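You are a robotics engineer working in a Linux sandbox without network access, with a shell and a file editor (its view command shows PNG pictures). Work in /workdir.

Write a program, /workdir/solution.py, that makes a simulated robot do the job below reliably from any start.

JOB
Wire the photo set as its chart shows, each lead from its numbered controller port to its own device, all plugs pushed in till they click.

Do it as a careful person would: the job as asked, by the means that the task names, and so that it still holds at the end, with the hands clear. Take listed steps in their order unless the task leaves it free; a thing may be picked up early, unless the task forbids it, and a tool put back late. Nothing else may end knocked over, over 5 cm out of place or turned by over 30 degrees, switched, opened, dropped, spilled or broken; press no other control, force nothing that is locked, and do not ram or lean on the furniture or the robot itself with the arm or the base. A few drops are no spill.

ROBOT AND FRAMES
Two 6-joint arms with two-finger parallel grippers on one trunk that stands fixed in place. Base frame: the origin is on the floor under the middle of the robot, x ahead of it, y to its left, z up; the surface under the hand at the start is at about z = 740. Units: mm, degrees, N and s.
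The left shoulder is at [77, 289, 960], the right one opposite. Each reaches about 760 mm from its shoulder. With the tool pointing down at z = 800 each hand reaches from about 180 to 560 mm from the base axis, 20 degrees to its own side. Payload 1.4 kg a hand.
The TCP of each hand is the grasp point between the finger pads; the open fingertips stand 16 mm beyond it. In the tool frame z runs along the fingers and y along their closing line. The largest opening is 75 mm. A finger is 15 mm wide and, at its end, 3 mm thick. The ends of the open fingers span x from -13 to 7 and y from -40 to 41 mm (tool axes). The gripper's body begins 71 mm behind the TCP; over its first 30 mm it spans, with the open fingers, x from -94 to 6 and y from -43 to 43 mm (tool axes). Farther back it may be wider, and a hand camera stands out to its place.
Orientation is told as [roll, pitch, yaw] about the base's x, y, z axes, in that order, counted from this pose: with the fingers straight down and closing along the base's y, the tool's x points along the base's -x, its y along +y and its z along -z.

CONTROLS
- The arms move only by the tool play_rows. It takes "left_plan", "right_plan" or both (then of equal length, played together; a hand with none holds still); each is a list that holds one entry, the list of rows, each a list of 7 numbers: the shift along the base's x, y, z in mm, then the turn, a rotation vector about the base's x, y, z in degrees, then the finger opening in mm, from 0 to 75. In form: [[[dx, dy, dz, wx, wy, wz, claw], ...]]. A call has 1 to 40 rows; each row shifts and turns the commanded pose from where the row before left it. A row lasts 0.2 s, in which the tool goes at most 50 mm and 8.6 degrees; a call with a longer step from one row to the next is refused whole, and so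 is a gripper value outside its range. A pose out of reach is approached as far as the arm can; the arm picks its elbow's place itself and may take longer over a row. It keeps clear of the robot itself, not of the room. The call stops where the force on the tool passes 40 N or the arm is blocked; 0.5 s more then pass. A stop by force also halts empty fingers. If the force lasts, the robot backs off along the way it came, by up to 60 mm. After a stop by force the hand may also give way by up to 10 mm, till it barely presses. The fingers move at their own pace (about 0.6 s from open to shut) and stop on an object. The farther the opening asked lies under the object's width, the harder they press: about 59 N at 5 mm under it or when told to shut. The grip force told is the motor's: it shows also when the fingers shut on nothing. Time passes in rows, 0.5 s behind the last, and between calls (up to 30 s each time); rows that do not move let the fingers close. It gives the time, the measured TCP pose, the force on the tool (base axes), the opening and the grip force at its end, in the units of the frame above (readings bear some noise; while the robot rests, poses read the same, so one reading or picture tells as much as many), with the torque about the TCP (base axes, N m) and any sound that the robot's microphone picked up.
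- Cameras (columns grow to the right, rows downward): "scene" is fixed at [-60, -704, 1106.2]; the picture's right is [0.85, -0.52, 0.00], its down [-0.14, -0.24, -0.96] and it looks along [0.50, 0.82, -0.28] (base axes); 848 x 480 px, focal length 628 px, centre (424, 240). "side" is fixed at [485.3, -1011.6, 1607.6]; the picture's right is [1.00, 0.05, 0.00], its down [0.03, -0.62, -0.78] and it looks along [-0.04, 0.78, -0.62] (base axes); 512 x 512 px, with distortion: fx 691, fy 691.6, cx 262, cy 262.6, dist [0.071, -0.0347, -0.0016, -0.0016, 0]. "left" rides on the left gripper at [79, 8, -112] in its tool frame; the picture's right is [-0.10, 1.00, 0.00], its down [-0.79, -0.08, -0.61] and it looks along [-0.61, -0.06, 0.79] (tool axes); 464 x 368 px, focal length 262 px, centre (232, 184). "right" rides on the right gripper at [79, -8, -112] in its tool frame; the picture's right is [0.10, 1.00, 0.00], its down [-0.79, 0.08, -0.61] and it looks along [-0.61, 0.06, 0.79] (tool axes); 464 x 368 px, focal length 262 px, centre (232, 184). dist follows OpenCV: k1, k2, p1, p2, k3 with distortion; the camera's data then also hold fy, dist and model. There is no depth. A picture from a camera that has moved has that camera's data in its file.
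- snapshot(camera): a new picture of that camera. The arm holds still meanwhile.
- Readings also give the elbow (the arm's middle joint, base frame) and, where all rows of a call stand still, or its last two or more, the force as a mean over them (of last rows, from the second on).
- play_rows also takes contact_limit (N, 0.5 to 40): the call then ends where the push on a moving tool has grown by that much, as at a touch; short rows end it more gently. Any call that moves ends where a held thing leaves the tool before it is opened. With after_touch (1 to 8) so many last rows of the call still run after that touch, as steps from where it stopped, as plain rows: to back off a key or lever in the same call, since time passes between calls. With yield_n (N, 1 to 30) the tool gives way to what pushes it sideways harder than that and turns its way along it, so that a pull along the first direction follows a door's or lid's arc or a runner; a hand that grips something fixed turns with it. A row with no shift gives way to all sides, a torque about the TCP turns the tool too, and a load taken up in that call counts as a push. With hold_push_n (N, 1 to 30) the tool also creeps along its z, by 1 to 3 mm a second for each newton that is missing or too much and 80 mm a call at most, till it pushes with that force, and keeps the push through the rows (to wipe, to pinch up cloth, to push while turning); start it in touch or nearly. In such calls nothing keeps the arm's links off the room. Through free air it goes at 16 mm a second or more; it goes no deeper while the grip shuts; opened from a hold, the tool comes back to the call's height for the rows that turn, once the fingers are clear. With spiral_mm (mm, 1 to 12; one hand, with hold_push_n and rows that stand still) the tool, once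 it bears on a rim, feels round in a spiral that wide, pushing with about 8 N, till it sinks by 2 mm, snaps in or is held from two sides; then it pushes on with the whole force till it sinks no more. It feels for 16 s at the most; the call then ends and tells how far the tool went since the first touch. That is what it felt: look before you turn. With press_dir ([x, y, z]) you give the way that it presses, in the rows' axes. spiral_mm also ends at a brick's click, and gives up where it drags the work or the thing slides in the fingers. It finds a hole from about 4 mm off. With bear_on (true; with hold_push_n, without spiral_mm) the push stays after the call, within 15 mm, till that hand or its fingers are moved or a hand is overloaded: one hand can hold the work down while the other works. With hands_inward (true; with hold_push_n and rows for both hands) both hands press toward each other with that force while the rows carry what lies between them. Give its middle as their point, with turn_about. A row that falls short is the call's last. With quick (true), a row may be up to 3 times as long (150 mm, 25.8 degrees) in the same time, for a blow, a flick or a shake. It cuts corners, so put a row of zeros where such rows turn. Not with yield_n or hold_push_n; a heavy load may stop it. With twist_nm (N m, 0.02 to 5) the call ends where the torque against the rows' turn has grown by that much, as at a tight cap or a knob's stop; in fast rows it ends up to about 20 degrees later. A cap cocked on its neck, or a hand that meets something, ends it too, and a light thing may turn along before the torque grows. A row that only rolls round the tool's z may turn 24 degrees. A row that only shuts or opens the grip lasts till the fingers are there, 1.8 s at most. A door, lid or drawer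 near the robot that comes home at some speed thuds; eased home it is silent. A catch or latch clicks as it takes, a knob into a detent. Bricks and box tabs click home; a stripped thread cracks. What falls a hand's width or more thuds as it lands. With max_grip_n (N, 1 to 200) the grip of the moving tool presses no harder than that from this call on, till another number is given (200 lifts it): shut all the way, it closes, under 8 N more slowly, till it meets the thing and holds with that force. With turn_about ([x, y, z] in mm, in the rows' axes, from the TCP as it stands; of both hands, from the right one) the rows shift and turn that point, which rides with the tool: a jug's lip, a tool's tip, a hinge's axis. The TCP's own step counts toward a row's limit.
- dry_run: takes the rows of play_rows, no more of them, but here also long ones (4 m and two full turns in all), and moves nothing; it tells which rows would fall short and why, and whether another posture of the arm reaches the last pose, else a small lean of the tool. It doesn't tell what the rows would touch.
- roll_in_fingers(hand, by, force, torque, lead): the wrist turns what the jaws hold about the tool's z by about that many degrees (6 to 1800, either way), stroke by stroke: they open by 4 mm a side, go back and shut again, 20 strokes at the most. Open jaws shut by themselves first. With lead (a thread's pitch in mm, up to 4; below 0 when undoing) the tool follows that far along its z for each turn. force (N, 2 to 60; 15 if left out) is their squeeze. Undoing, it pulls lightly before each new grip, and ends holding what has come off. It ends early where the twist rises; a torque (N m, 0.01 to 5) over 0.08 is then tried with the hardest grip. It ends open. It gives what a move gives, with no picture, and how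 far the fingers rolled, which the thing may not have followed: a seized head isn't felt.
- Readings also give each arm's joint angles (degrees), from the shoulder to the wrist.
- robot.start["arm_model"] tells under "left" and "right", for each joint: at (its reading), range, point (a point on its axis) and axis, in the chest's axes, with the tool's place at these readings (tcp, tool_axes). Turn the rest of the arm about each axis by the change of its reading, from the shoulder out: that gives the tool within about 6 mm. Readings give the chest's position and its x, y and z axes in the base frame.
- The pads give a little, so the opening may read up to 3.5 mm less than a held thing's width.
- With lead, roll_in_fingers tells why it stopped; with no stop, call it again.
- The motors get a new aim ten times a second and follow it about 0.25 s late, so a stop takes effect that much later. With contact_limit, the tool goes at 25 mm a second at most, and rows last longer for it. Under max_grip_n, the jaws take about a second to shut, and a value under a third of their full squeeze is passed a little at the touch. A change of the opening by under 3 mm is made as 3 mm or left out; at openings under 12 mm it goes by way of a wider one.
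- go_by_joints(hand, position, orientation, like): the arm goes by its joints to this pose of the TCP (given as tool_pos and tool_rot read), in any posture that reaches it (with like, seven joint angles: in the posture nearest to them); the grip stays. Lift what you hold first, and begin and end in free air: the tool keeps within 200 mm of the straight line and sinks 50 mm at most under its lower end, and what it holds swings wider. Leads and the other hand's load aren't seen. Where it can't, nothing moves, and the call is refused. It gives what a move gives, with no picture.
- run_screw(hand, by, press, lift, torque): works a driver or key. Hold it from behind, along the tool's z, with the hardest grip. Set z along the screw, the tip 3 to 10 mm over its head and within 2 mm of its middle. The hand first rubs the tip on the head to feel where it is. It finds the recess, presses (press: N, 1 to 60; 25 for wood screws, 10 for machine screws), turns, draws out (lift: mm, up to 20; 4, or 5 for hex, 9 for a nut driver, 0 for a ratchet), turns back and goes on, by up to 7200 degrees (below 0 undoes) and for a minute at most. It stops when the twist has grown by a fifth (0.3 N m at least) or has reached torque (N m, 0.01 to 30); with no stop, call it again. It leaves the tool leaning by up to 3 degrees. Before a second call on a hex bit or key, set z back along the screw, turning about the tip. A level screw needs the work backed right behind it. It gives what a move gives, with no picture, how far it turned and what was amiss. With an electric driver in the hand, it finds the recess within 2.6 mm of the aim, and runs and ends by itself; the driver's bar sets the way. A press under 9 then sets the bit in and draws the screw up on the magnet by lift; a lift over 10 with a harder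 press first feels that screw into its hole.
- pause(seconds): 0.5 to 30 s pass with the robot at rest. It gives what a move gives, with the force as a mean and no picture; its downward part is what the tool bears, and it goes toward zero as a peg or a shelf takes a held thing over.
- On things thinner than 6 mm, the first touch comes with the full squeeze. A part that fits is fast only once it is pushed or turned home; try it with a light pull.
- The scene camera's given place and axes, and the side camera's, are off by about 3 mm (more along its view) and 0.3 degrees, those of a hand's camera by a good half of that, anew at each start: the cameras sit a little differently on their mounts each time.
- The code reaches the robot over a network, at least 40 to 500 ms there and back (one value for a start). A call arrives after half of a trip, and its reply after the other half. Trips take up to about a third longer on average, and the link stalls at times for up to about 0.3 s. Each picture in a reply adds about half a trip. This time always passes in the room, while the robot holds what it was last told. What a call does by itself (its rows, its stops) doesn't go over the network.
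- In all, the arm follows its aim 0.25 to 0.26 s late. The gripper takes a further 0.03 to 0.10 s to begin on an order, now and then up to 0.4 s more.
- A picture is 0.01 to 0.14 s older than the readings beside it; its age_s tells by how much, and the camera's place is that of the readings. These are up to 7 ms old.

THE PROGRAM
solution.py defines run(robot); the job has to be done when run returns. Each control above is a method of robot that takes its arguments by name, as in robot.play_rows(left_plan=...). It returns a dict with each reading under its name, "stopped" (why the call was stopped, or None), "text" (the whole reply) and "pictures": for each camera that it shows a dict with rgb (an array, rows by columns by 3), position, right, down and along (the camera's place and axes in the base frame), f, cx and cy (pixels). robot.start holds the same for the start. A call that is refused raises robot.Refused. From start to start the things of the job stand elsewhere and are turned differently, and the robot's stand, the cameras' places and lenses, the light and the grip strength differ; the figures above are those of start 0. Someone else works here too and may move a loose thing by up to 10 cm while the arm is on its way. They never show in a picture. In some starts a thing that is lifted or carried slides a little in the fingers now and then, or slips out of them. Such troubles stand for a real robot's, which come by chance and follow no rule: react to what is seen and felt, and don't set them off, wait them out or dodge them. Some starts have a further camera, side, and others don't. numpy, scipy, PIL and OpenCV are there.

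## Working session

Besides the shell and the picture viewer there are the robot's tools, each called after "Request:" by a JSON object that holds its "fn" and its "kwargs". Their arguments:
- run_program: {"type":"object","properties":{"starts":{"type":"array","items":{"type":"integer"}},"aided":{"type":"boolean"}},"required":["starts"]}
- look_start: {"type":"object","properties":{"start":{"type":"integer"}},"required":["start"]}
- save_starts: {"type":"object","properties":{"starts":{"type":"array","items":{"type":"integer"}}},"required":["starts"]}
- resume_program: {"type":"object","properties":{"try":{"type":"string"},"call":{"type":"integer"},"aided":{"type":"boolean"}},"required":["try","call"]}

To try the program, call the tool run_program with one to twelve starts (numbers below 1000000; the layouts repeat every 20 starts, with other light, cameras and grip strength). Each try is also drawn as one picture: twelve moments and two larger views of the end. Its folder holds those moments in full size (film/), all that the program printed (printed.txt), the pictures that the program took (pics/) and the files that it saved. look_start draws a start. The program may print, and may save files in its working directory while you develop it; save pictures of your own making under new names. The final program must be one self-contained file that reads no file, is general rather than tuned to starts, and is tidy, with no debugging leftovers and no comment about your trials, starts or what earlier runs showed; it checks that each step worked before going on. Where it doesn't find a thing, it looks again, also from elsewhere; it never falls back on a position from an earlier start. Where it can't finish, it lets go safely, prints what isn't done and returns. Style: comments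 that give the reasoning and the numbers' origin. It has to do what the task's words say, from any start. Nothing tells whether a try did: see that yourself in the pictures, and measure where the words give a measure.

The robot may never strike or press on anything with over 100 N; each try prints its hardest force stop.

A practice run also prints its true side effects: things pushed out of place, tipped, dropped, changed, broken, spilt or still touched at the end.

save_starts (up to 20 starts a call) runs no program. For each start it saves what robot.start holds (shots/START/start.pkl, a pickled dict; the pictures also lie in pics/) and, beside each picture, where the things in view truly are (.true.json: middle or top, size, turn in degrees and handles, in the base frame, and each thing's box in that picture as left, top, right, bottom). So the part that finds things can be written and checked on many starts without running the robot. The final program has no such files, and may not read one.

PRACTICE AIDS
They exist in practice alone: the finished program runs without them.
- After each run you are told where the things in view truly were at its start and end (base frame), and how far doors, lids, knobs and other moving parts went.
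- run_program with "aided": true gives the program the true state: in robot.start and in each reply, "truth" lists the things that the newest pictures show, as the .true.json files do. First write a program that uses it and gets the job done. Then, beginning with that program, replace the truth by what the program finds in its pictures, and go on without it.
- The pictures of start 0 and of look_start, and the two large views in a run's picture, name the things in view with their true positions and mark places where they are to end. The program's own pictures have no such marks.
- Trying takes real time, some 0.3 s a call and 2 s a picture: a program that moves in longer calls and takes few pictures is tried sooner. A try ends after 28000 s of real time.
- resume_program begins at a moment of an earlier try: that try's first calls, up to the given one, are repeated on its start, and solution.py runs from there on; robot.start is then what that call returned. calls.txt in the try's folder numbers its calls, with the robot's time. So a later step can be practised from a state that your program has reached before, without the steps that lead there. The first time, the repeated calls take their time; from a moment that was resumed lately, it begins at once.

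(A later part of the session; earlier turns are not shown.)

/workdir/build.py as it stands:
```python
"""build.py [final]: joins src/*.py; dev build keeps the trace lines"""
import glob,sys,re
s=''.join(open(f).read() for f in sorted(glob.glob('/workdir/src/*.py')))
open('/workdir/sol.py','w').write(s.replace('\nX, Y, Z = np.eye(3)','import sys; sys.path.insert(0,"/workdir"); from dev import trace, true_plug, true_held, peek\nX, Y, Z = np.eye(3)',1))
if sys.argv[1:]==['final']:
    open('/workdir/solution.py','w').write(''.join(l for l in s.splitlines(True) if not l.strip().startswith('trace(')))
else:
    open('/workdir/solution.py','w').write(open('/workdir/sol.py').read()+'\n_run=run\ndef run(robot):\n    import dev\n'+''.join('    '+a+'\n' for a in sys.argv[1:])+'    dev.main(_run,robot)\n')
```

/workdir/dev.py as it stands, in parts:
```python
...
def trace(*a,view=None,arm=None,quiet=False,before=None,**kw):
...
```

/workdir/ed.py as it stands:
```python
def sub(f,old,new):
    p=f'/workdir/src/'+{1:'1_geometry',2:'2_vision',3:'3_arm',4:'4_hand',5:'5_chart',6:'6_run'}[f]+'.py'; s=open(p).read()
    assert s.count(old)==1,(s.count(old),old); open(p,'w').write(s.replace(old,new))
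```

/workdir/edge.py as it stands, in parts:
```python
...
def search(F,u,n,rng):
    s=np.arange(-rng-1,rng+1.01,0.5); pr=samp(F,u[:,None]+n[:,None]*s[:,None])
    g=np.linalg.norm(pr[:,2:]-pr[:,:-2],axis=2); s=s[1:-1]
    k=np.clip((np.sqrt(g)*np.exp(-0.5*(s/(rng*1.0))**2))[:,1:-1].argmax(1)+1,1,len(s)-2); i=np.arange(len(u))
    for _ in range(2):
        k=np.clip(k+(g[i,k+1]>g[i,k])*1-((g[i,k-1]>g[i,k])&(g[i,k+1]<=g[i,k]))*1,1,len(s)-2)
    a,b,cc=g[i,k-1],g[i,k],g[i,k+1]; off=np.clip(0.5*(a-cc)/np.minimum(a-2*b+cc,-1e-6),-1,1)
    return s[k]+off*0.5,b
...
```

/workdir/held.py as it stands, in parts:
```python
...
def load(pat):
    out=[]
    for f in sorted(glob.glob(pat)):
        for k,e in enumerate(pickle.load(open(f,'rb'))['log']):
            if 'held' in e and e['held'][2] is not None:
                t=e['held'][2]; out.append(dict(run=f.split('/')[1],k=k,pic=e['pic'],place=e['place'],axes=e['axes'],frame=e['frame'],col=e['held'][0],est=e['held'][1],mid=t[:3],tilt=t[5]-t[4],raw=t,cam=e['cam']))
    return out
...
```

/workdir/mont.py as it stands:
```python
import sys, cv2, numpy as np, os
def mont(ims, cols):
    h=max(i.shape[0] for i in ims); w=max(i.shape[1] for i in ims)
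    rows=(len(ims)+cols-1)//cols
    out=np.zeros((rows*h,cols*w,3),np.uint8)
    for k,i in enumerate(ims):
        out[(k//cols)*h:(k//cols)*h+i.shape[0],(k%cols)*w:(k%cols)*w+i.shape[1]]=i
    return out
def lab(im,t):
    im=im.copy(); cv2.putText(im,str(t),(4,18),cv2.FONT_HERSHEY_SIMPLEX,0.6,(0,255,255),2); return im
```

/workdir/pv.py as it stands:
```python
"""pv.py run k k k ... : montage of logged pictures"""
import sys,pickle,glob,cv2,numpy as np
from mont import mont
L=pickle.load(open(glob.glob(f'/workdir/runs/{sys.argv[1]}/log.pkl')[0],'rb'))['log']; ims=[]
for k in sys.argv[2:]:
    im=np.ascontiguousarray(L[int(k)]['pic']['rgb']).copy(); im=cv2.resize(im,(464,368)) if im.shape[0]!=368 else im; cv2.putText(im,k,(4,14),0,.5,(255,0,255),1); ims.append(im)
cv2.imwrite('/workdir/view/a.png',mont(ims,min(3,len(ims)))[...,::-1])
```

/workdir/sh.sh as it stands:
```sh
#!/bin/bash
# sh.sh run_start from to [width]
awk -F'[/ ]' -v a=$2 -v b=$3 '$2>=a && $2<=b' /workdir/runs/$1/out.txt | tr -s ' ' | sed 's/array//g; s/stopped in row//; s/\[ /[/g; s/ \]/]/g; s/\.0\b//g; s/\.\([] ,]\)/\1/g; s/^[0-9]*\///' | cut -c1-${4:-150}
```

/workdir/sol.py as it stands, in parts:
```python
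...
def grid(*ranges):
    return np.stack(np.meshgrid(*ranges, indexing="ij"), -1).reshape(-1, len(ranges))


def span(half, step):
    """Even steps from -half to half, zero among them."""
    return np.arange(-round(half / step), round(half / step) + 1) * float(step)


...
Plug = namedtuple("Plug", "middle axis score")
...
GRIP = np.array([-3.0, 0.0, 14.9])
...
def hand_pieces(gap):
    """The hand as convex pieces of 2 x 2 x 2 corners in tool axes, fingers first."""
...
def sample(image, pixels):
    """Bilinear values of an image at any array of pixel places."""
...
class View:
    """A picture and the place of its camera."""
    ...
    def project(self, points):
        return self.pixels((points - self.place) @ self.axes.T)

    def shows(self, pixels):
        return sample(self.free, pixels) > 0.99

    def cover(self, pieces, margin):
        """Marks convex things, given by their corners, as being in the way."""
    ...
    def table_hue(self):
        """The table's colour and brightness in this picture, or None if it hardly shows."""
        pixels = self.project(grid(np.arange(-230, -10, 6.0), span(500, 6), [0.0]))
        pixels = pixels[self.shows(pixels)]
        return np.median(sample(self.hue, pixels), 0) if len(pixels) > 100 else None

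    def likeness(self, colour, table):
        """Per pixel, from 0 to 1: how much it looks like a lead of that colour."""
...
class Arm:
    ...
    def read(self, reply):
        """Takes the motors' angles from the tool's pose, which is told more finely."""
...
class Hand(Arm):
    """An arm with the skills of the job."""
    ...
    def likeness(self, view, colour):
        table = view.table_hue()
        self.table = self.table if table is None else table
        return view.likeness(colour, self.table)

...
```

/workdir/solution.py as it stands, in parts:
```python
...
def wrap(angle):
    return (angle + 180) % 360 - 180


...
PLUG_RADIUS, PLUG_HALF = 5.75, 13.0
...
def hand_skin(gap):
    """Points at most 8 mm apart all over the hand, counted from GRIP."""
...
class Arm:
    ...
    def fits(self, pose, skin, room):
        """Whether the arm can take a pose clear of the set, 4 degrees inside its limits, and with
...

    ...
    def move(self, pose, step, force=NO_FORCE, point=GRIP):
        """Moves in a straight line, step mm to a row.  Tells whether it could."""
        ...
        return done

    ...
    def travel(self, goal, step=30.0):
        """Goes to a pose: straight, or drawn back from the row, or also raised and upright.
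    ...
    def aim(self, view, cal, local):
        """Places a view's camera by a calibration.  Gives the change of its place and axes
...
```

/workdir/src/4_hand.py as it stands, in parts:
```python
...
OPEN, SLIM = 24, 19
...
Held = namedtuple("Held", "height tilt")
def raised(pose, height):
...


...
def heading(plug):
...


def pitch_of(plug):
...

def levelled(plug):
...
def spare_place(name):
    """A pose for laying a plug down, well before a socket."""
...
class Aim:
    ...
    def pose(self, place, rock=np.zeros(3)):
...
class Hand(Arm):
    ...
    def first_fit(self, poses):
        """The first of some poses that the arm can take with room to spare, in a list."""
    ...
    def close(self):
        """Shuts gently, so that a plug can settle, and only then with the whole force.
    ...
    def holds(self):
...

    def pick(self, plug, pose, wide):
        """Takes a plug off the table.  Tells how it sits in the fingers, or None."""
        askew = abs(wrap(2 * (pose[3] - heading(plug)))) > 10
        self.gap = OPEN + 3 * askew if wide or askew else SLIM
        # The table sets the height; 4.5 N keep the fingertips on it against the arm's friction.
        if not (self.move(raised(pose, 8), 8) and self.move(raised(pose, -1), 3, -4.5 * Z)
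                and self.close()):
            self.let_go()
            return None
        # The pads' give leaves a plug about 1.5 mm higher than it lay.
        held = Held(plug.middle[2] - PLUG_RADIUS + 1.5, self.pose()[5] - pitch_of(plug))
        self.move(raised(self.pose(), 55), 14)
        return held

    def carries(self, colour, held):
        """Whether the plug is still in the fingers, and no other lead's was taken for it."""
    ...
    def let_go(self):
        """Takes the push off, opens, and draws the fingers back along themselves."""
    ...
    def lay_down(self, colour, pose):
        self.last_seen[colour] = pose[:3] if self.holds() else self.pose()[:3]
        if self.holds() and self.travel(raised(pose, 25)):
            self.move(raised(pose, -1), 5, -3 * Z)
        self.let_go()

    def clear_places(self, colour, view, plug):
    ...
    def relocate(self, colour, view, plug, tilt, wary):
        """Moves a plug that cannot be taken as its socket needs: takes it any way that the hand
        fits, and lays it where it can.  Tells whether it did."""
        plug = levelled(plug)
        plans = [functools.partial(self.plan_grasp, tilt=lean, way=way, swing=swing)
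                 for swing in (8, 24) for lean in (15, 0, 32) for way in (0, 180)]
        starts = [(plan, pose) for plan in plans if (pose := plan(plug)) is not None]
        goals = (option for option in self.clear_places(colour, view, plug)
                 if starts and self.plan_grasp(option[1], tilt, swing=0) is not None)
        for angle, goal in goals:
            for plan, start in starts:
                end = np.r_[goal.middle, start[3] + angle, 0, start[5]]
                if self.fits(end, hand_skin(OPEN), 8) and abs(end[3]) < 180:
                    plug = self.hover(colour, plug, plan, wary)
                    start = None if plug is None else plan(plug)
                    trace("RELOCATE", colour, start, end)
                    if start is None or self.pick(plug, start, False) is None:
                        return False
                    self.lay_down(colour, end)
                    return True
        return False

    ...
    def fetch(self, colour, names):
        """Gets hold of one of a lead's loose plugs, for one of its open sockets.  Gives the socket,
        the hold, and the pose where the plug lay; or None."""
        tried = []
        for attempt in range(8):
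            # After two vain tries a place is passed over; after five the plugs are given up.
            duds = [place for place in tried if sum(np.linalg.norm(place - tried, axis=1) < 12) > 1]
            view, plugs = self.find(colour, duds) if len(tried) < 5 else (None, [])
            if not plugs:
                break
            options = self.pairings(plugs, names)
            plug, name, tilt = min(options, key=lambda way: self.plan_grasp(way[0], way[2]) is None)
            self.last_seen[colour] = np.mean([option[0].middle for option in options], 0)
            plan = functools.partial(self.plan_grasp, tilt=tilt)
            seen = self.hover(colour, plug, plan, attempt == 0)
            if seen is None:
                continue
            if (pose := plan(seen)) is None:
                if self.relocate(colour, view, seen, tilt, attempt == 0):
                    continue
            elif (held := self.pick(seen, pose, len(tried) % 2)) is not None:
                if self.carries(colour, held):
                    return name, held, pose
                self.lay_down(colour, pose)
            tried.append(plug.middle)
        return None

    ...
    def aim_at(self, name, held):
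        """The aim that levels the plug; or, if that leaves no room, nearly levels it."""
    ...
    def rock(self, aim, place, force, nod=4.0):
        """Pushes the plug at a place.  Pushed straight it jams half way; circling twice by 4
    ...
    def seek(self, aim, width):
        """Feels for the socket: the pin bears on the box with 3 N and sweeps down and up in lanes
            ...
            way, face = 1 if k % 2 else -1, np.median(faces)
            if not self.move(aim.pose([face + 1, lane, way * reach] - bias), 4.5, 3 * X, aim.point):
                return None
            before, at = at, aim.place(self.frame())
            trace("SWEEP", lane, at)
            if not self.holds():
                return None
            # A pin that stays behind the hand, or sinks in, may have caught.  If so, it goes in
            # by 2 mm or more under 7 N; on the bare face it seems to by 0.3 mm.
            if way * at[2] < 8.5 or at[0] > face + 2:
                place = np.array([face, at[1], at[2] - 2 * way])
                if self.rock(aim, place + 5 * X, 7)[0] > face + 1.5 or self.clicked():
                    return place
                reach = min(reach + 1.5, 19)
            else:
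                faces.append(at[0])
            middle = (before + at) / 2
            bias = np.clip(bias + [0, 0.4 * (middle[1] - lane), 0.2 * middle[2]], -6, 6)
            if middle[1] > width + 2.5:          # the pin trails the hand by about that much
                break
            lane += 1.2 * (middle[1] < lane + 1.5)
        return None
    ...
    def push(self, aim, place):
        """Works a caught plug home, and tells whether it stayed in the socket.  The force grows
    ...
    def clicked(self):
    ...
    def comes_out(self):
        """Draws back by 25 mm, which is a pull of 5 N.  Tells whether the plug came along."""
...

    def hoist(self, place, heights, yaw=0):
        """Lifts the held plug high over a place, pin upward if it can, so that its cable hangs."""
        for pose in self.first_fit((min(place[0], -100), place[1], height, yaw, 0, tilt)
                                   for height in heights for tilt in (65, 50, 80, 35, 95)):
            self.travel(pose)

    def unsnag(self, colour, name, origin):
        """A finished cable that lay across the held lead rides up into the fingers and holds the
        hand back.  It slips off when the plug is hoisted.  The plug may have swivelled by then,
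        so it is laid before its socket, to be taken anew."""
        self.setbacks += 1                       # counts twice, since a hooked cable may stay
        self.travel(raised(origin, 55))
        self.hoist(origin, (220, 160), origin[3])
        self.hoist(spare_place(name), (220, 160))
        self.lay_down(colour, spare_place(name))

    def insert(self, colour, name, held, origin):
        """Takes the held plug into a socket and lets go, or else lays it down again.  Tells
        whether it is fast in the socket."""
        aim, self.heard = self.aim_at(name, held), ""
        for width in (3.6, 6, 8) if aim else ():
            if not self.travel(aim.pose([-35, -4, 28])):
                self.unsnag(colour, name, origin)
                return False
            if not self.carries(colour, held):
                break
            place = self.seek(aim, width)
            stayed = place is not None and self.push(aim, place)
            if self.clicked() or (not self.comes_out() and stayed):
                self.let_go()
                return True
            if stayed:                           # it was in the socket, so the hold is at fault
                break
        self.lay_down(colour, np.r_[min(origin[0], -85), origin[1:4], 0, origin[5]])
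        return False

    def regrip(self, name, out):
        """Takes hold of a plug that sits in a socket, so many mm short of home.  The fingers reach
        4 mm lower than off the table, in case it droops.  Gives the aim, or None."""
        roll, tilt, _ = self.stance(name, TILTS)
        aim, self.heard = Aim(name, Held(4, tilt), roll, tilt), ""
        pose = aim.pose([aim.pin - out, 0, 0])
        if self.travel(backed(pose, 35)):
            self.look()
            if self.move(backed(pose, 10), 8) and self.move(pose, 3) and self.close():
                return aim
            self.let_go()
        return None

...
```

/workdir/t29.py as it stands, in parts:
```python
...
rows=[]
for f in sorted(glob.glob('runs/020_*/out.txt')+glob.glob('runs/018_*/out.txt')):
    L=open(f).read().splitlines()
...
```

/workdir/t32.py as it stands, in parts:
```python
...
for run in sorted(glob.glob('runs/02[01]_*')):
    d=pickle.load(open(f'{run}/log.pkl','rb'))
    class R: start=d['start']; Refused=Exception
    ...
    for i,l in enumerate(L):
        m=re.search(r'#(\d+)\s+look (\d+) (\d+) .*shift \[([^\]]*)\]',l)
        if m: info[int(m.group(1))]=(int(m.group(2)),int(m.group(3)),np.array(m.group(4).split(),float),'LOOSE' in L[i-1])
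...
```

View /workdir/view/b.png

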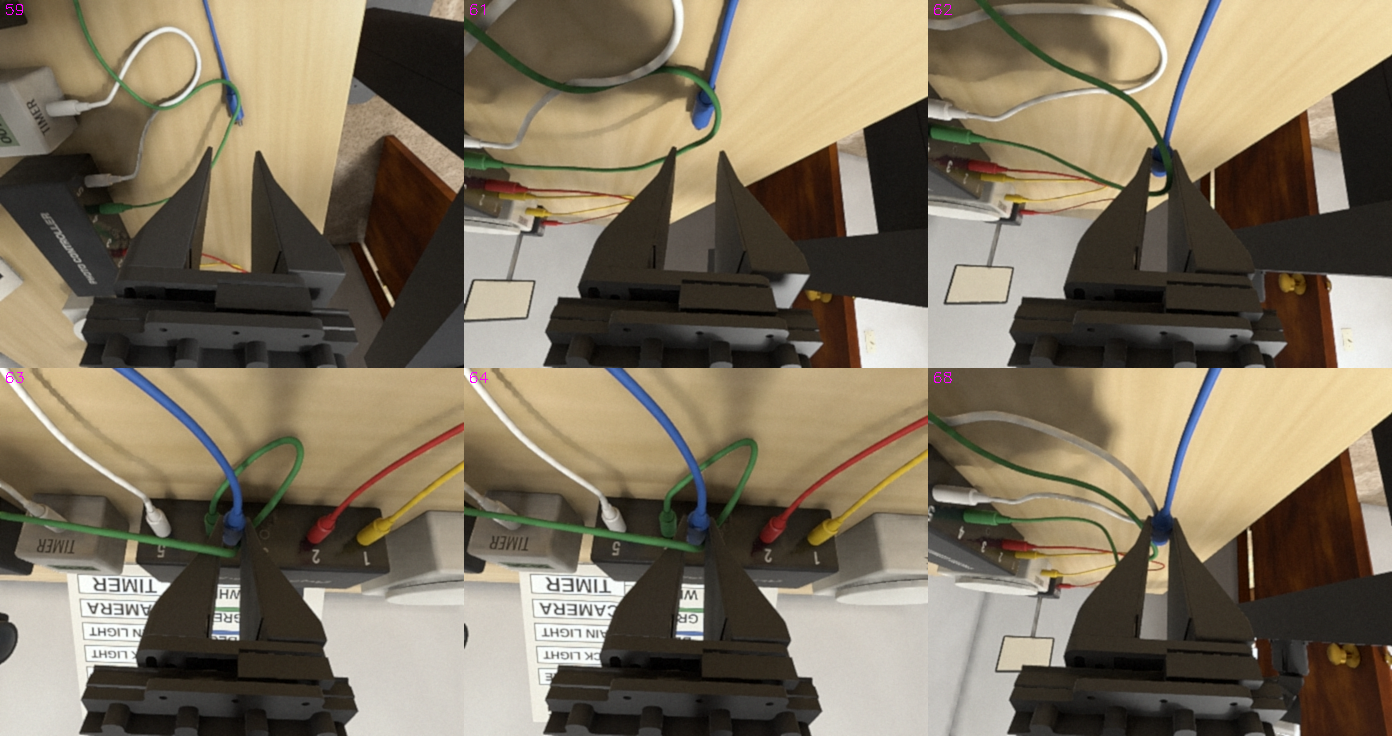

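View /workdir/view/a.png

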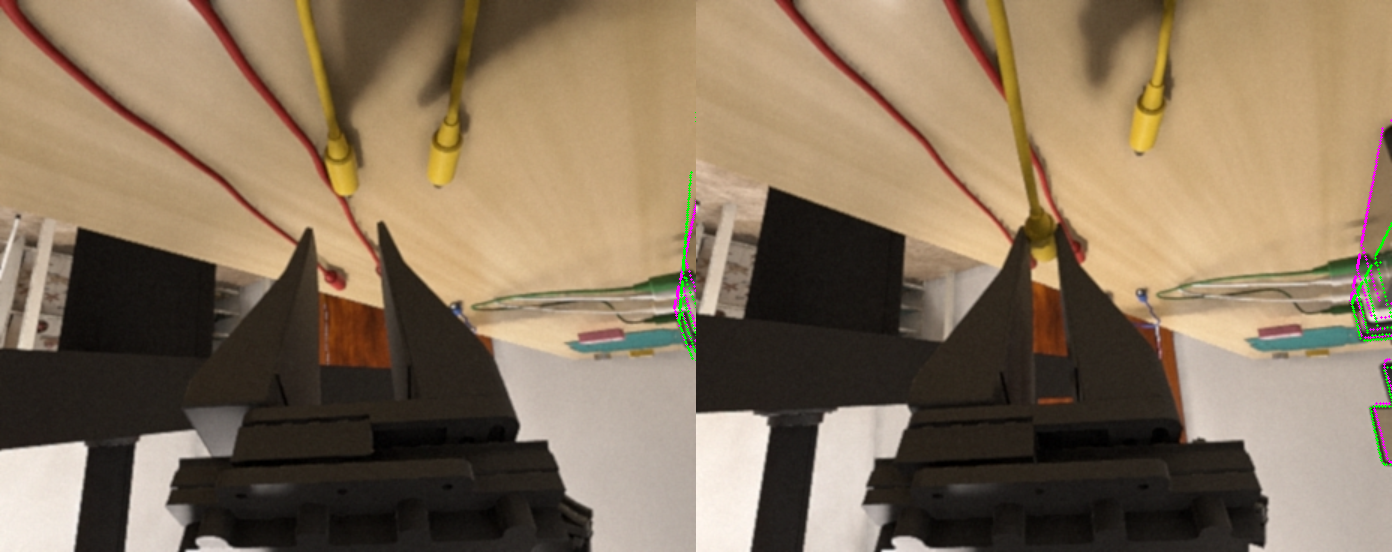

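```bash
cd /workdir; ./sh.sh 023_start218 236 290 150 | grep -v "^[0-9]* *move\|SWEEP" | head -44; cat > t34.py <<'E'
import glob,re,numpy as np
def vec(s): return np.array(re.search(r'\[([^\]]*)\]',s).group(1).split(),float)
good=[];bad=[];touch=[]
for f in sorted(glob.glob('runs/02[013]_*/out.txt')):
    L=open(f).read().splitlines(); c=None
    for i,l in enumerate(L):
        if ' travel' in l and 'miss' in l: miss=np.linalg.norm(vec(l.split('miss')[1])[:3])
        if 'TOUCH' in l: c=None; t=vec(l); m=miss
        if 'SWEEP' in l: sw=vec(l)
        if 'PUSH 7' in l: c=sw
        if 'PUSH' in l and 'snap' in l and c is not None: good.append(np.r_[c,t,m]); c=None; name=f
good=np.array(good); print(len(good)); np.set_printoptions(precision=1,suppress=True)
print('catch xyz, touch xyz, miss'); print(np.percentile(good,[0,1,5,50,95,99,100],axis=0))
E
python t34.py
```

```text
237 travel left [-195.4 167.4 125 -80 0 0] 0 23.17 miss [-0.7 -0.7 1.1 -0.4 0.2 -0.3] 
238 #43 look 79 91 rings 0 shift [-0.1 0.4 0.2 0 -0 -0.1]
238 found red [([-195, 157], -100, 0.9, None), ([-153, 151], -99, 0.55, None)]
239 travel left [-153.1 149.4 40.8 -98.8 0 39] 0 54 miss [2.2 2.9 -0.9 0.1 0.1 -0.6] 
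240 #44 look 168 242 rings 0 shift [-0.3 0.7 -0.3 0.1 -0.2 -0.1]
240 close red [-153.1 150.6 5.8] -99.83 0 0.56 None
244 GRIP 10.9 47.9 [-150.3 149.7 6.8 -98.9 0 39]
246 #45 look 182 257 rings 0 shift [0.3 0.1 -0.1 0.1 -0 0]
246 held red 1.5 38.96 0.79 0.79 None
251 SNAG [-9.8 54.7 -0.3] [-62.3 255.1 58.2 -22.6 18.7 43.2]
252 travel left [-57 341.9 56.8 0 35 39] 0 30 miss [-6.3 -95.8 2.1 -23.2 -17.8 4.8] FAILED
258 travel left [-153.3 149.1 60.8 -99.8 0 39] 0 28.79 miss [10.4 3.4 0.4 -0.3 2.7 -0.9] 
260 SNAG [-24.3 -19.3 21.7] [-123.3 170.1 119.5 -98.2 5.1 44.9]
261 travel left [-153.3 149.1 220 -99.8 0 65] 0 54 miss [36.2 24.9 -102.1 2 6.1 -20.9] FAILED
264 STOPPED  3 (left hand): the force on the tool passed its limit at 40 N (the readings [-2.7, -4.4, -5.3]
264 SNAG [-2.2 34 35.6] [-108.3 200.4 118.4 -73.8 7.7 50.1]
265 travel left [-100 345 220 0 0 65] 0 54 miss [-5.7 -145.6 -98.5 -74.3 8.1 -14.9] FAILED
268 SNAG [0.3 42.9 -13.6] [-103.1 222.4 93.4 -47 1 49.4]
269 travel left [-100 345 30.8 0 0 35] 0 49.62 miss [-7 -133.5 65.4 -48.5 -0.2 15.5] FAILED
272 RESULT red back light False
274 travel left [-100 355 125 -80 0 0] 0 39.96 miss [-1.2 -1.1 -0.5 -0.2 -0.4 -0.4] 
275 #46 look 101 114 rings 0 shift [0.4 1.2 0.2 0.3 -0 0]
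275 found red []
276 travel left [-225 330 195 0 0 3] 0 46.9 miss [-0.2 1.3 2.3 0 0.3 0.2] 
277 #47 look 135 143 rings 0 shift [-0.3 -0.2 -0.2 -0.1 -0 -0.1]
277 found red [([-119, 154], -84, 0.89, None), ([-195, 161], -97, 0.89, None)]
278 travel left [-118.6 152.9 40.8 -83.8 0 39] 0 54 miss [-1 0.4 -0.8 0.1 -0.4 -0.1] 
279 #48 look 95 124 rings 0 shift [-0 -0.3 0.2 -0.1 0.1 0]
279 close red [-117.9 154.7 5.8] -85.5 0 0.72 None
283 GRIP 11.2 52.9 [-117.6 152.7 7.1 -85.6 -0.1 39.6]
285 RETAKE 133 209
287 #50 look 133 205 rings 0 shift [0 0.7 -0.5 0.1 -0.1 -0.1]
287 held red 1.5 39.56 1 1 None
361
catch xyz, touch xyz, miss
[[ -7.1  -4.3  -8.5  -8.6 -11.3   5.8   0.4]
 [ -6.1  -3.4  -6.1  -7.7  -7.7   8.6   0.6]
 [ -4.1  -2.4  -3.9  -5.8  -6.2   9.8   0.9]
 [  0.3   0.    0.2  -2.6  -3.5  12.5   2.3]
 [  5.2   3.8   6.9   0.9  -1.5  15.3   4.9]
 [  7.3   5.    7.9   1.9  -0.7  16.    9.5]
 [  9.1   6.2   8.3   4.    0.3  17.4  18.1]]
```

```bash
cd /workdir; python pv.py 023_start218 43 44 45 47 48 50
```

```text
(no output)
```

View /workdir/view/a.png

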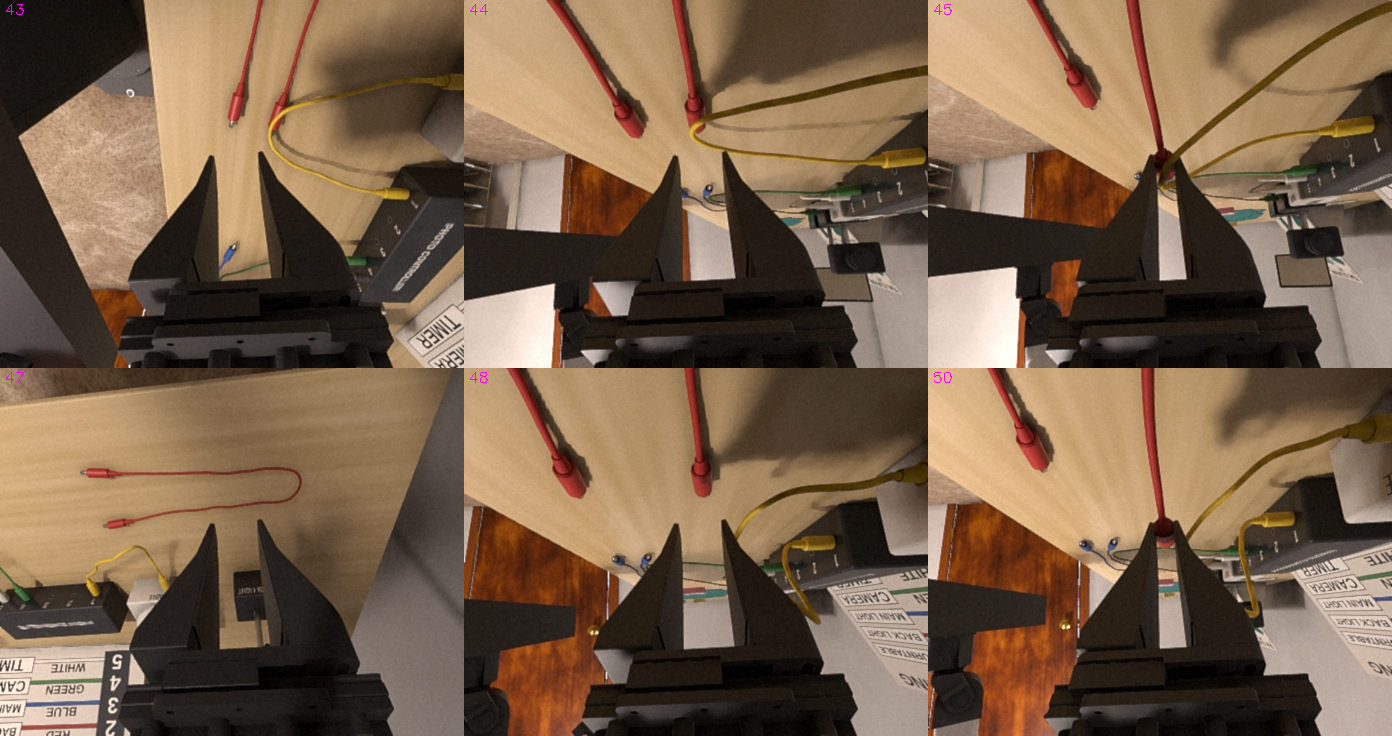

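```bash
cd /workdir; cat > t35.py <<'E'
import pickle,glob,re,numpy as np,cv2
from sol import *
rows=[]; ims={}
for run in sorted(glob.glob('runs/02[013]_*')+glob.glob('runs/018_*')):
    d=pickle.load(open(f'{run}/log.pkl','rb')); L=open(run+'/out.txt').read().splitlines()
    class R: start=d['start']; Refused=Exception
    H={s:Hand(R,s,np.zeros(3),{}) for s in('left','right')}
    home=set(); fk=None; last=None; cur=None
    def view(k):
        e=d['log'][k]; v=View(e['pic']); h=H[e['cam']]; rot=v.axes.T@h.seat[1].T; place=v.place-rot@h.seat[0]
        v.cover([place+p@rot.T for p in hand_pieces(e['gap'])[:-3]],4); v.place,v.axes=e['place'],e['axes']; return v
    for l in L:
        m=re.search(r'#(\d+)\s+look',l)
        if m: last=int(m.group(1))
        if '  found' in l and '[]' not in l: fk=last
        if '  close' in l: ck=last
        if ' GRIP' in l and ck is not None and 'close' in d['log'][ck]:
            colour,p=d['log'][ck]['close']; p=Plug(*p); res=[]
            for k in (fk,ck):
                v=view(k); t=v.table_hue()
                if t is not None: tab=t
                spots=p.middle+grid(span(16,1),span(8,1))@[p.axis,np.cross(Z,p.axis)]+[0,0,7]
                px=v.project(spots); res.append({c:float((sample(v.likeness(c,tab),px)*v.shows(px)).mean()) for c in home if c!=colour})
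            cur=dict(run=run[5:],fk=fk,ck=ck,colour=colour,a=max(res[0].values(),default=0),b=max(res[1].values(),default=0),both=max([min(res[0][c],res[1][c]) for c in res[0]],default=0),c=max(res[0],key=res[0].get,default=''),snag=0,miss=0); rows.append(cur)
            v=view(ck); c=v.project(p.middle).astype(int); im=cv2.copyMakeBorder(d['log'][ck]['pic']['rgb'],70,70,70,70,0)[c[1]:c[1]+140,c[0]:c[0]+140]; cur['im']=im; ck=None
        if 'SNAG' in l and cur: cur['snag']=1
        if ' travel' in l and 'miss' in l: miss=np.linalg.norm(np.array(re.search(r'miss \[([^\]]*)\]',l).group(1).split(),float)[:3])
        if 'TOUCH' in l and cur: cur['miss']=max(cur['miss'],miss)
        m=re.search(r'RESULT (\w+) .* True',l)
        if m: home.add(m.group(1))
pickle.dump(rows,open('t35.pkl','wb')); print(len(rows))
sel=sorted([r for r in rows if max(r['a'],r['b'])>0.04 or r['snag'] or r['miss']>10],key=lambda r:-r['a'])
for i,r in enumerate(sel): print(i,r['run'],r['ck'],r['colour'],r['c'],*[round(r[k],2) for k in('a','b','both')],'SNAG'*r['snag'],round(r['miss']))
ims=[cv2.putText(r['im'][...,::-1].copy(),str(i),(2,14),0,.5,(255,0,255),1) for i,r in enumerate(sel[:50])]; ims+=[ims[0]*0]*(-len(ims)%10)
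cv2.imwrite('view/a.png',np.vstack([np.hstack(ims[i:i+10]) for i in range(0,len(ims),10)]))
E
time python t35.py
```

```text
493
0 020_start118 53 red yellow 0.32 0.26 0.26 SNAG 0
1 023_start218 44 red yellow 0.3 0.27 0.27 SNAG 0
2 018_start118 79 red yellow 0.3 0.28 0.28  0
3 020_start118 56 red yellow 0.23 0.0 0.0 SNAG 0
4 021_start204 44 red yellow 0.17 0.01 0.01  2
5 021_start208 32 green white 0.17 0.0 0.0  3
6 023_start223 61 blue green 0.16 0.1 0.1  21
7 023_start217 56 blue green 0.15 0.13 0.13  2
8 018_start117 89 red blue 0.14 0.17 0.14  0
9 020_start124 44 red yellow 0.14 0.08 0.08  3
10 018_start103 56 blue green 0.13 0.01 0.01  10
11 018_start117 46 blue green 0.11 0.11 0.11  0
12 021_start209 54 blue white 0.09 0.2 0.09  18
13 018_start106 56 blue white 0.07 0.0 0.0  3
14 023_start223 67 blue green 0.07 0.09 0.07  1
15 018_start106 46 blue green 0.07 0.02 0.02  0
16 020_start117 56 blue green 0.07 0.2 0.07  0
17 018_start117 48 blue green 0.07 0.21 0.07  0
18 018_start109 45 blue white 0.06 0.05 0.01  20
19 020_start132 27 green white 0.06 0.0 0.0  15
20 021_start206 55 blue green 0.06 0.06 0.06  1
21 018_start106 48 blue green 0.05 0.04 0.04  5
22 020_start132 25 green white 0.03 0.04 0.03  0
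23 020_start117 58 blue green 0.02 0.3 0.02 SNAG 0
24 023_start220 44 red white 0.02 0.14 0.0  1
25 020_start124 21 green white 0.02 0.04 0.02  11
26 020_start118 59 red yellow 0.02 0.34 0.02  25
27 018_start109 37 green white 0.02 0.01 0.01  14
28 021_start203 56 blue white 0.01 0.05 0.0  2
29 021_start200 56 blue white 0.01 0.07 0.0  4
30 023_start222 58 blue white 0.01 0.16 0.0  3
31 021_start200 44 red yellow 0.01 0.13 0.01  3
32 020_start120 43 red white 0.01 0.15 0.01  3
33 020_start117 61 blue white 0.01 0.16 0.0  10
34 023_start222 54 blue white 0.01 0.16 0.0  6
35 020_start122 52 blue white 0.0 0.18 0.0  4
36 018_start117 78 red white 0.0 0.16 0.0  0
37 021_start202 52 blue white 0.0 0.17 0.0  3
38 018_start117 94 red white 0.0 0.19 0.0  0
39 020_start131 37 yellow white 0.0 0.04 0.0  2
real	0m42.620s
user	0m32.890s
sys	0m3.002s
```

View /workdir/view/a.png

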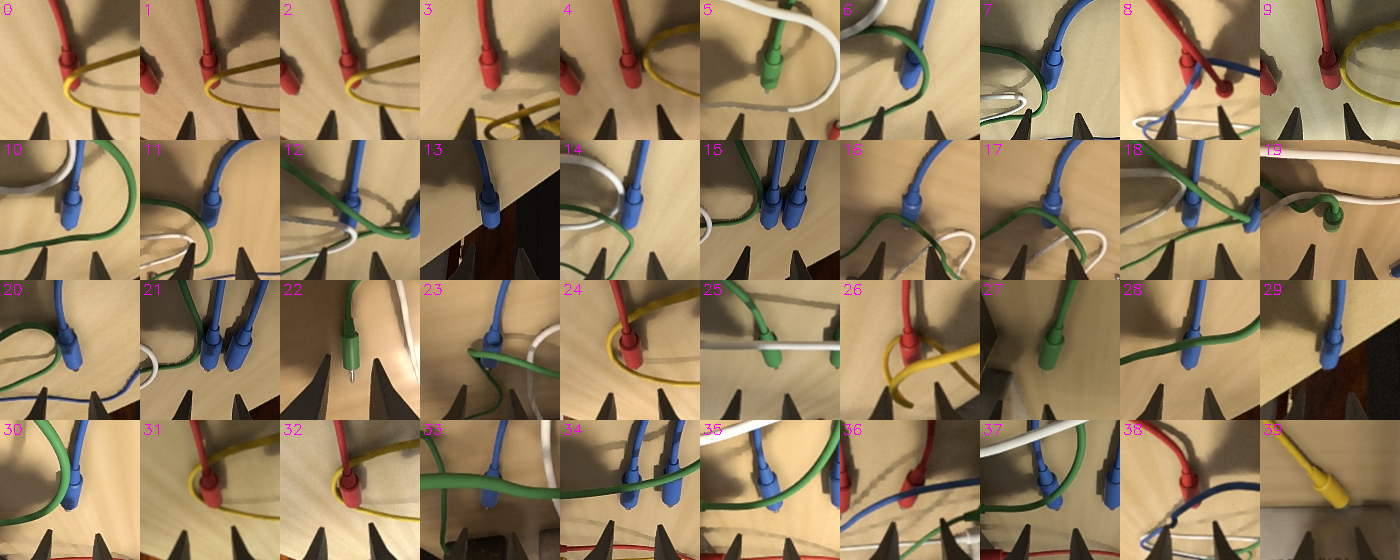

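```bash
cd /workdir; cat > /tmp/e5.py <<'E'
from ed import sub
sub(4,'''    def pick(self, plug, pose, wide):
        """Takes a plug off the table.  Tells how it sits in the fingers, or None."""
        askew = abs(wrap(2 * (pose[3] - heading(plug)))) > 10
        self.gap = OPEN + 3 * askew if wide or askew else SLIM
        # The table sets the height; 4.5 N keep the fingertips on it against the arm's friction.
        if not (self.move(raised(pose, 8), 8) and self.move(raised(pose, -1), 3, -4.5 * Z)
                and self.close()):
            self.let_go()
            return None
        # The pads' give leaves a plug about 1.5 mm higher than it lay.
        held = Held(plug.middle[2] - PLUG_RADIUS + 1.5, self.pose()[5] - pitch_of(plug))
        self.move(raised(self.pose(), 55), 14)
        return held
''','''    def crossed(self, view, colour, plug):
        """Whether another lead that is plugged in lies where the fingers will take a plug.
        5 % of that area are 6 mm of cable."""
        spots = grid(span(16, 1), span(8, 1)) @ [plug.axis, np.cross(Z, plug.axis)]
        pixels = view.project(plug.middle + spots + 7 * Z)
        return any((sample(self.likeness(view, other), pixels) * view.shows(pixels)).mean() > 0.05
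                   for other in set(self.home.values()) - {colour})

    def pick(self, plug, pose, wide=False, slide=False):
        """Takes a plug off the table.  Tells how it sits in the fingers, or None.  Coming from
        above, the fingers could straddle a cable that crosses the plug and lock it in.  So with
        slide they come down behind the strain relief, push such a cable ahead, and draw the plug
        out from under it."""
        back = np.r_[-levelled(plug).axis, 0, 0, 0]
        slide = slide and self.fits(pose + 60 * back, hand_skin(OPEN), 4)
        way_in = [(40, 35), (40, 3), (0, 3)] if slide else [(0, 8)]           # behind, above
        askew = abs(wrap(2 * (pose[3] - heading(plug)))) > 10
        self.gap = OPEN + 3 * askew if wide or askew or slide else SLIM
        # The table sets the height; 4.5 N keep the fingertips on it against the arm's friction.
        if not (all(self.move(raised(pose + far * back, high), 8) for far, high in way_in)
                and self.move(raised(pose, -1), 3, -4.5 * Z) and self.close()):
            self.let_go()
            return None
        # The pads' give leaves a plug about 1.5 mm higher than it lay.
        held = Held(plug.middle[2] - PLUG_RADIUS + 1.5, self.pose()[5] - pitch_of(plug))
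        if slide:
            trace("SLIDE")
            self.move(raised(pose + 60 * back, 12), 8)
        self.move(raised(self.pose(), 55), 14)
        return held
''')
sub(4,'''        self.last_seen[colour] = pose[:3] if self.holds() else self.pose()[:3]
        if self.holds() and self.travel(raised(pose, 25)):
            self.move(raised(pose, -1), 5, -3 * Z)
        self.let_go()
''','''        """Lays the held plug down at a pose, or nearby if the hand cannot get there."""
        x, y, _, yaw = self.pose()[:4]
        for spot in (pose, np.r_[min(x, -85), y, PLUG_RADIUS, yaw, 0, pose[5]]):
            if self.holds() and self.travel(raised(spot, 25)):
                self.move(raised(spot, -1), 5, -3 * Z)
                break
        self.last_seen[colour] = self.pose()[:3]
        self.let_go()
''')
sub(4,'''self.pick(plug, start, False) is None''','''self.pick(plug, start) is None''')
sub(4,'''            elif (held := self.pick(seen, pose, len(tried) % 2)) is not None:
                if self.carries(colour, held):
                    return name, held, pose
                self.lay_down(colour, pose)
''','''            else:
                slide = self.setbacks > 1 or self.crossed(view, colour, seen)
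                held = self.pick(seen, pose, len(tried) % 2, slide and len(tried) < 3)
                if held is not None:
                    if self.carries(colour, held):
                        return name, held, pose
                    self.lay_down(colour, pose)
''')
sub(4,'''            # by 2 mm or more under 7 N; on the bare face it seems to by 0.3 mm.
            if way * at[2] < 8.5 or at[0] > face + 2:
                place = np.array([face, at[1], at[2] - 2 * way])
                if self.rock(aim, place + 5 * X, 7)[0] > face + 1.5 or self.clicked():
                    return place
''','''            # by 2 mm or more under 7 N; on the bare face it seems to by 0.3 mm.  Over 11 mm beside
            # the socket, it can only be a cable that holds the hand.
            if way * at[2] < 8.5 or at[0] > face + 2:
                place = np.array([face, at[1], at[2] - 2 * way])
                depth, aside, _ = self.rock(aim, place + 5 * X, 7)
                if self.clicked() or (depth > face + 1.5 and abs(aside) < 11):
                    return place
''')
s=open('/workdir/src/4_hand.py').read()
a=s.index('    def hoist('); b=s.index('    def regrip(')
s=s[:a]+'''    def hoist(self, place, heights, yaw=0):
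        """Lifts the held plug high over a place, pin upward if it can, so that its cable hangs.
        It goes in short steps, to feel a snag early.  Tells whether it got there."""
        poses = self.first_fit((min(place[0], -100), place[1], height, yaw, 0, tilt)
                               for height in heights for tilt in (65, 50, 80, 35, 95))
        return any(self.travel(pose, 12) for pose in poses)

    def unsnag(self, origin, goal):
        """A finished cable that lay across the held lead rides up into the fingers and holds the
        hand back.  It can slip off when the plug is hoisted where it lay, and taken over to a goal
        at that height.  Tells whether it did."""
        self.travel(raised(origin, 55))
        return self.hoist(origin, (220, 160), origin[3]) and self.hoist(goal, (220, 160))

    def insert(self, colour, name, held, origin):
        """Takes the held plug into a socket and lets go, or else lays it down to be taken anew.
        Tells whether it is fast in the socket."""
        aim, self.heard = self.aim_at(name, held), ""
        for width in (3.6, 6, 8) if aim else ():
            # A free lead keeps the hand up to 10 mm off its place; over 15 mm is a snag.
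            start = aim.pose([-35, -4, 28])
            if not self.travel(start) or np.linalg.norm((self.pose() - start)[:3]) > 15:
                self.setbacks += 1               # counts twice, since the cable may stay there
                if self.unsnag(origin, spare_place(name)):
                    origin = spare_place(name)
                break
            if not self.carries(colour, held):
                break
            place = self.seek(aim, width)
            stayed = place is not None and self.push(aim, place)
            if self.clicked() or (not self.comes_out() and stayed):
                self.let_go()
                return True
            if stayed:                           # it was in the socket, so the hold is at fault
                break
        self.lay_down(colour, np.r_[min(origin[0], -85), origin[1:4], 0, origin[5]])
        return False

'''+s[b:]
open('/workdir/src/4_hand.py','w').write(s)
E
PYTHONPATH=/workdir python /tmp/e5.py; python build.py final; awk 'length>100{print FILENAME":"FNR": "$0}' solution.py; python build.py; python -c "import sol"; grep -n "unsnag\|hoist\|\.pick(" src/4_hand.py; cat > t36.py <<'E'
import glob,re,numpy as np
def vec(s): return np.array(re.search(r'\[([^\]]*)\]',s).group(1).split(),float)
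good=[]
for f in sorted(glob.glob('runs/02[013]_*/out.txt')):
    c=None
    for l in open(f):
        if 'TOUCH' in l: c=None
        if 'PUSH 7' in l: c=vec(l)
        if 'PUSH' in l and 'snap' in l and c is not None: good.append(c); c=None
print(np.percentile(good,[0,1,5,50,95,99,100],axis=0).round(1))
E
python t36.py; grep -n "STRAIGHTEN" summ.py
```

```text
298:                    if start is None or self.pick(plug, start) is None:
336:                held = self.pick(seen, pose, len(tried) % 2, slide and len(tried) < 3)
463:    def hoist(self, place, heights, yaw=0):
470:    def unsnag(self, origin, goal):
472:        hand back.  It can slip off when the plug is hoisted where it lay, and taken over to a goal
475:        return self.hoist(origin, (220, 160), origin[3]) and self.hoist(goal, (220, 160))
486:                if self.unsnag(origin, spare_place(name)):
553:        self.hoist(place, (length, 0.8 * length))
[[-5.8 -4.8 -6.8]
 [-4.9 -4.4 -6. ]
 [-2.7 -3.6 -2.9]
 [ 2.1 -0.5  1.8]
 [ 7.4  2.7  5.4]
 [ 9.5  3.1  7.2]
 [10.3  3.8  8.5]]
13:        elif w[0]=='STRAIGHTEN': o.append('^')
```

```bash
cd /workdir; grep -c "slide" src/4_hand.py; python build.py; python -c "import sol"; sed -i "s/        elif w\[0\]=='STRAIGHTEN': o.append('^')/        elif w[0]=='STRAIGHTEN': o.append('^')\n        elif w[0]=='SLIDE': o.append('SL')/" summ.py; mkdir -p old/src_024; cp src/* old/src_024/
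```

```text
8
```

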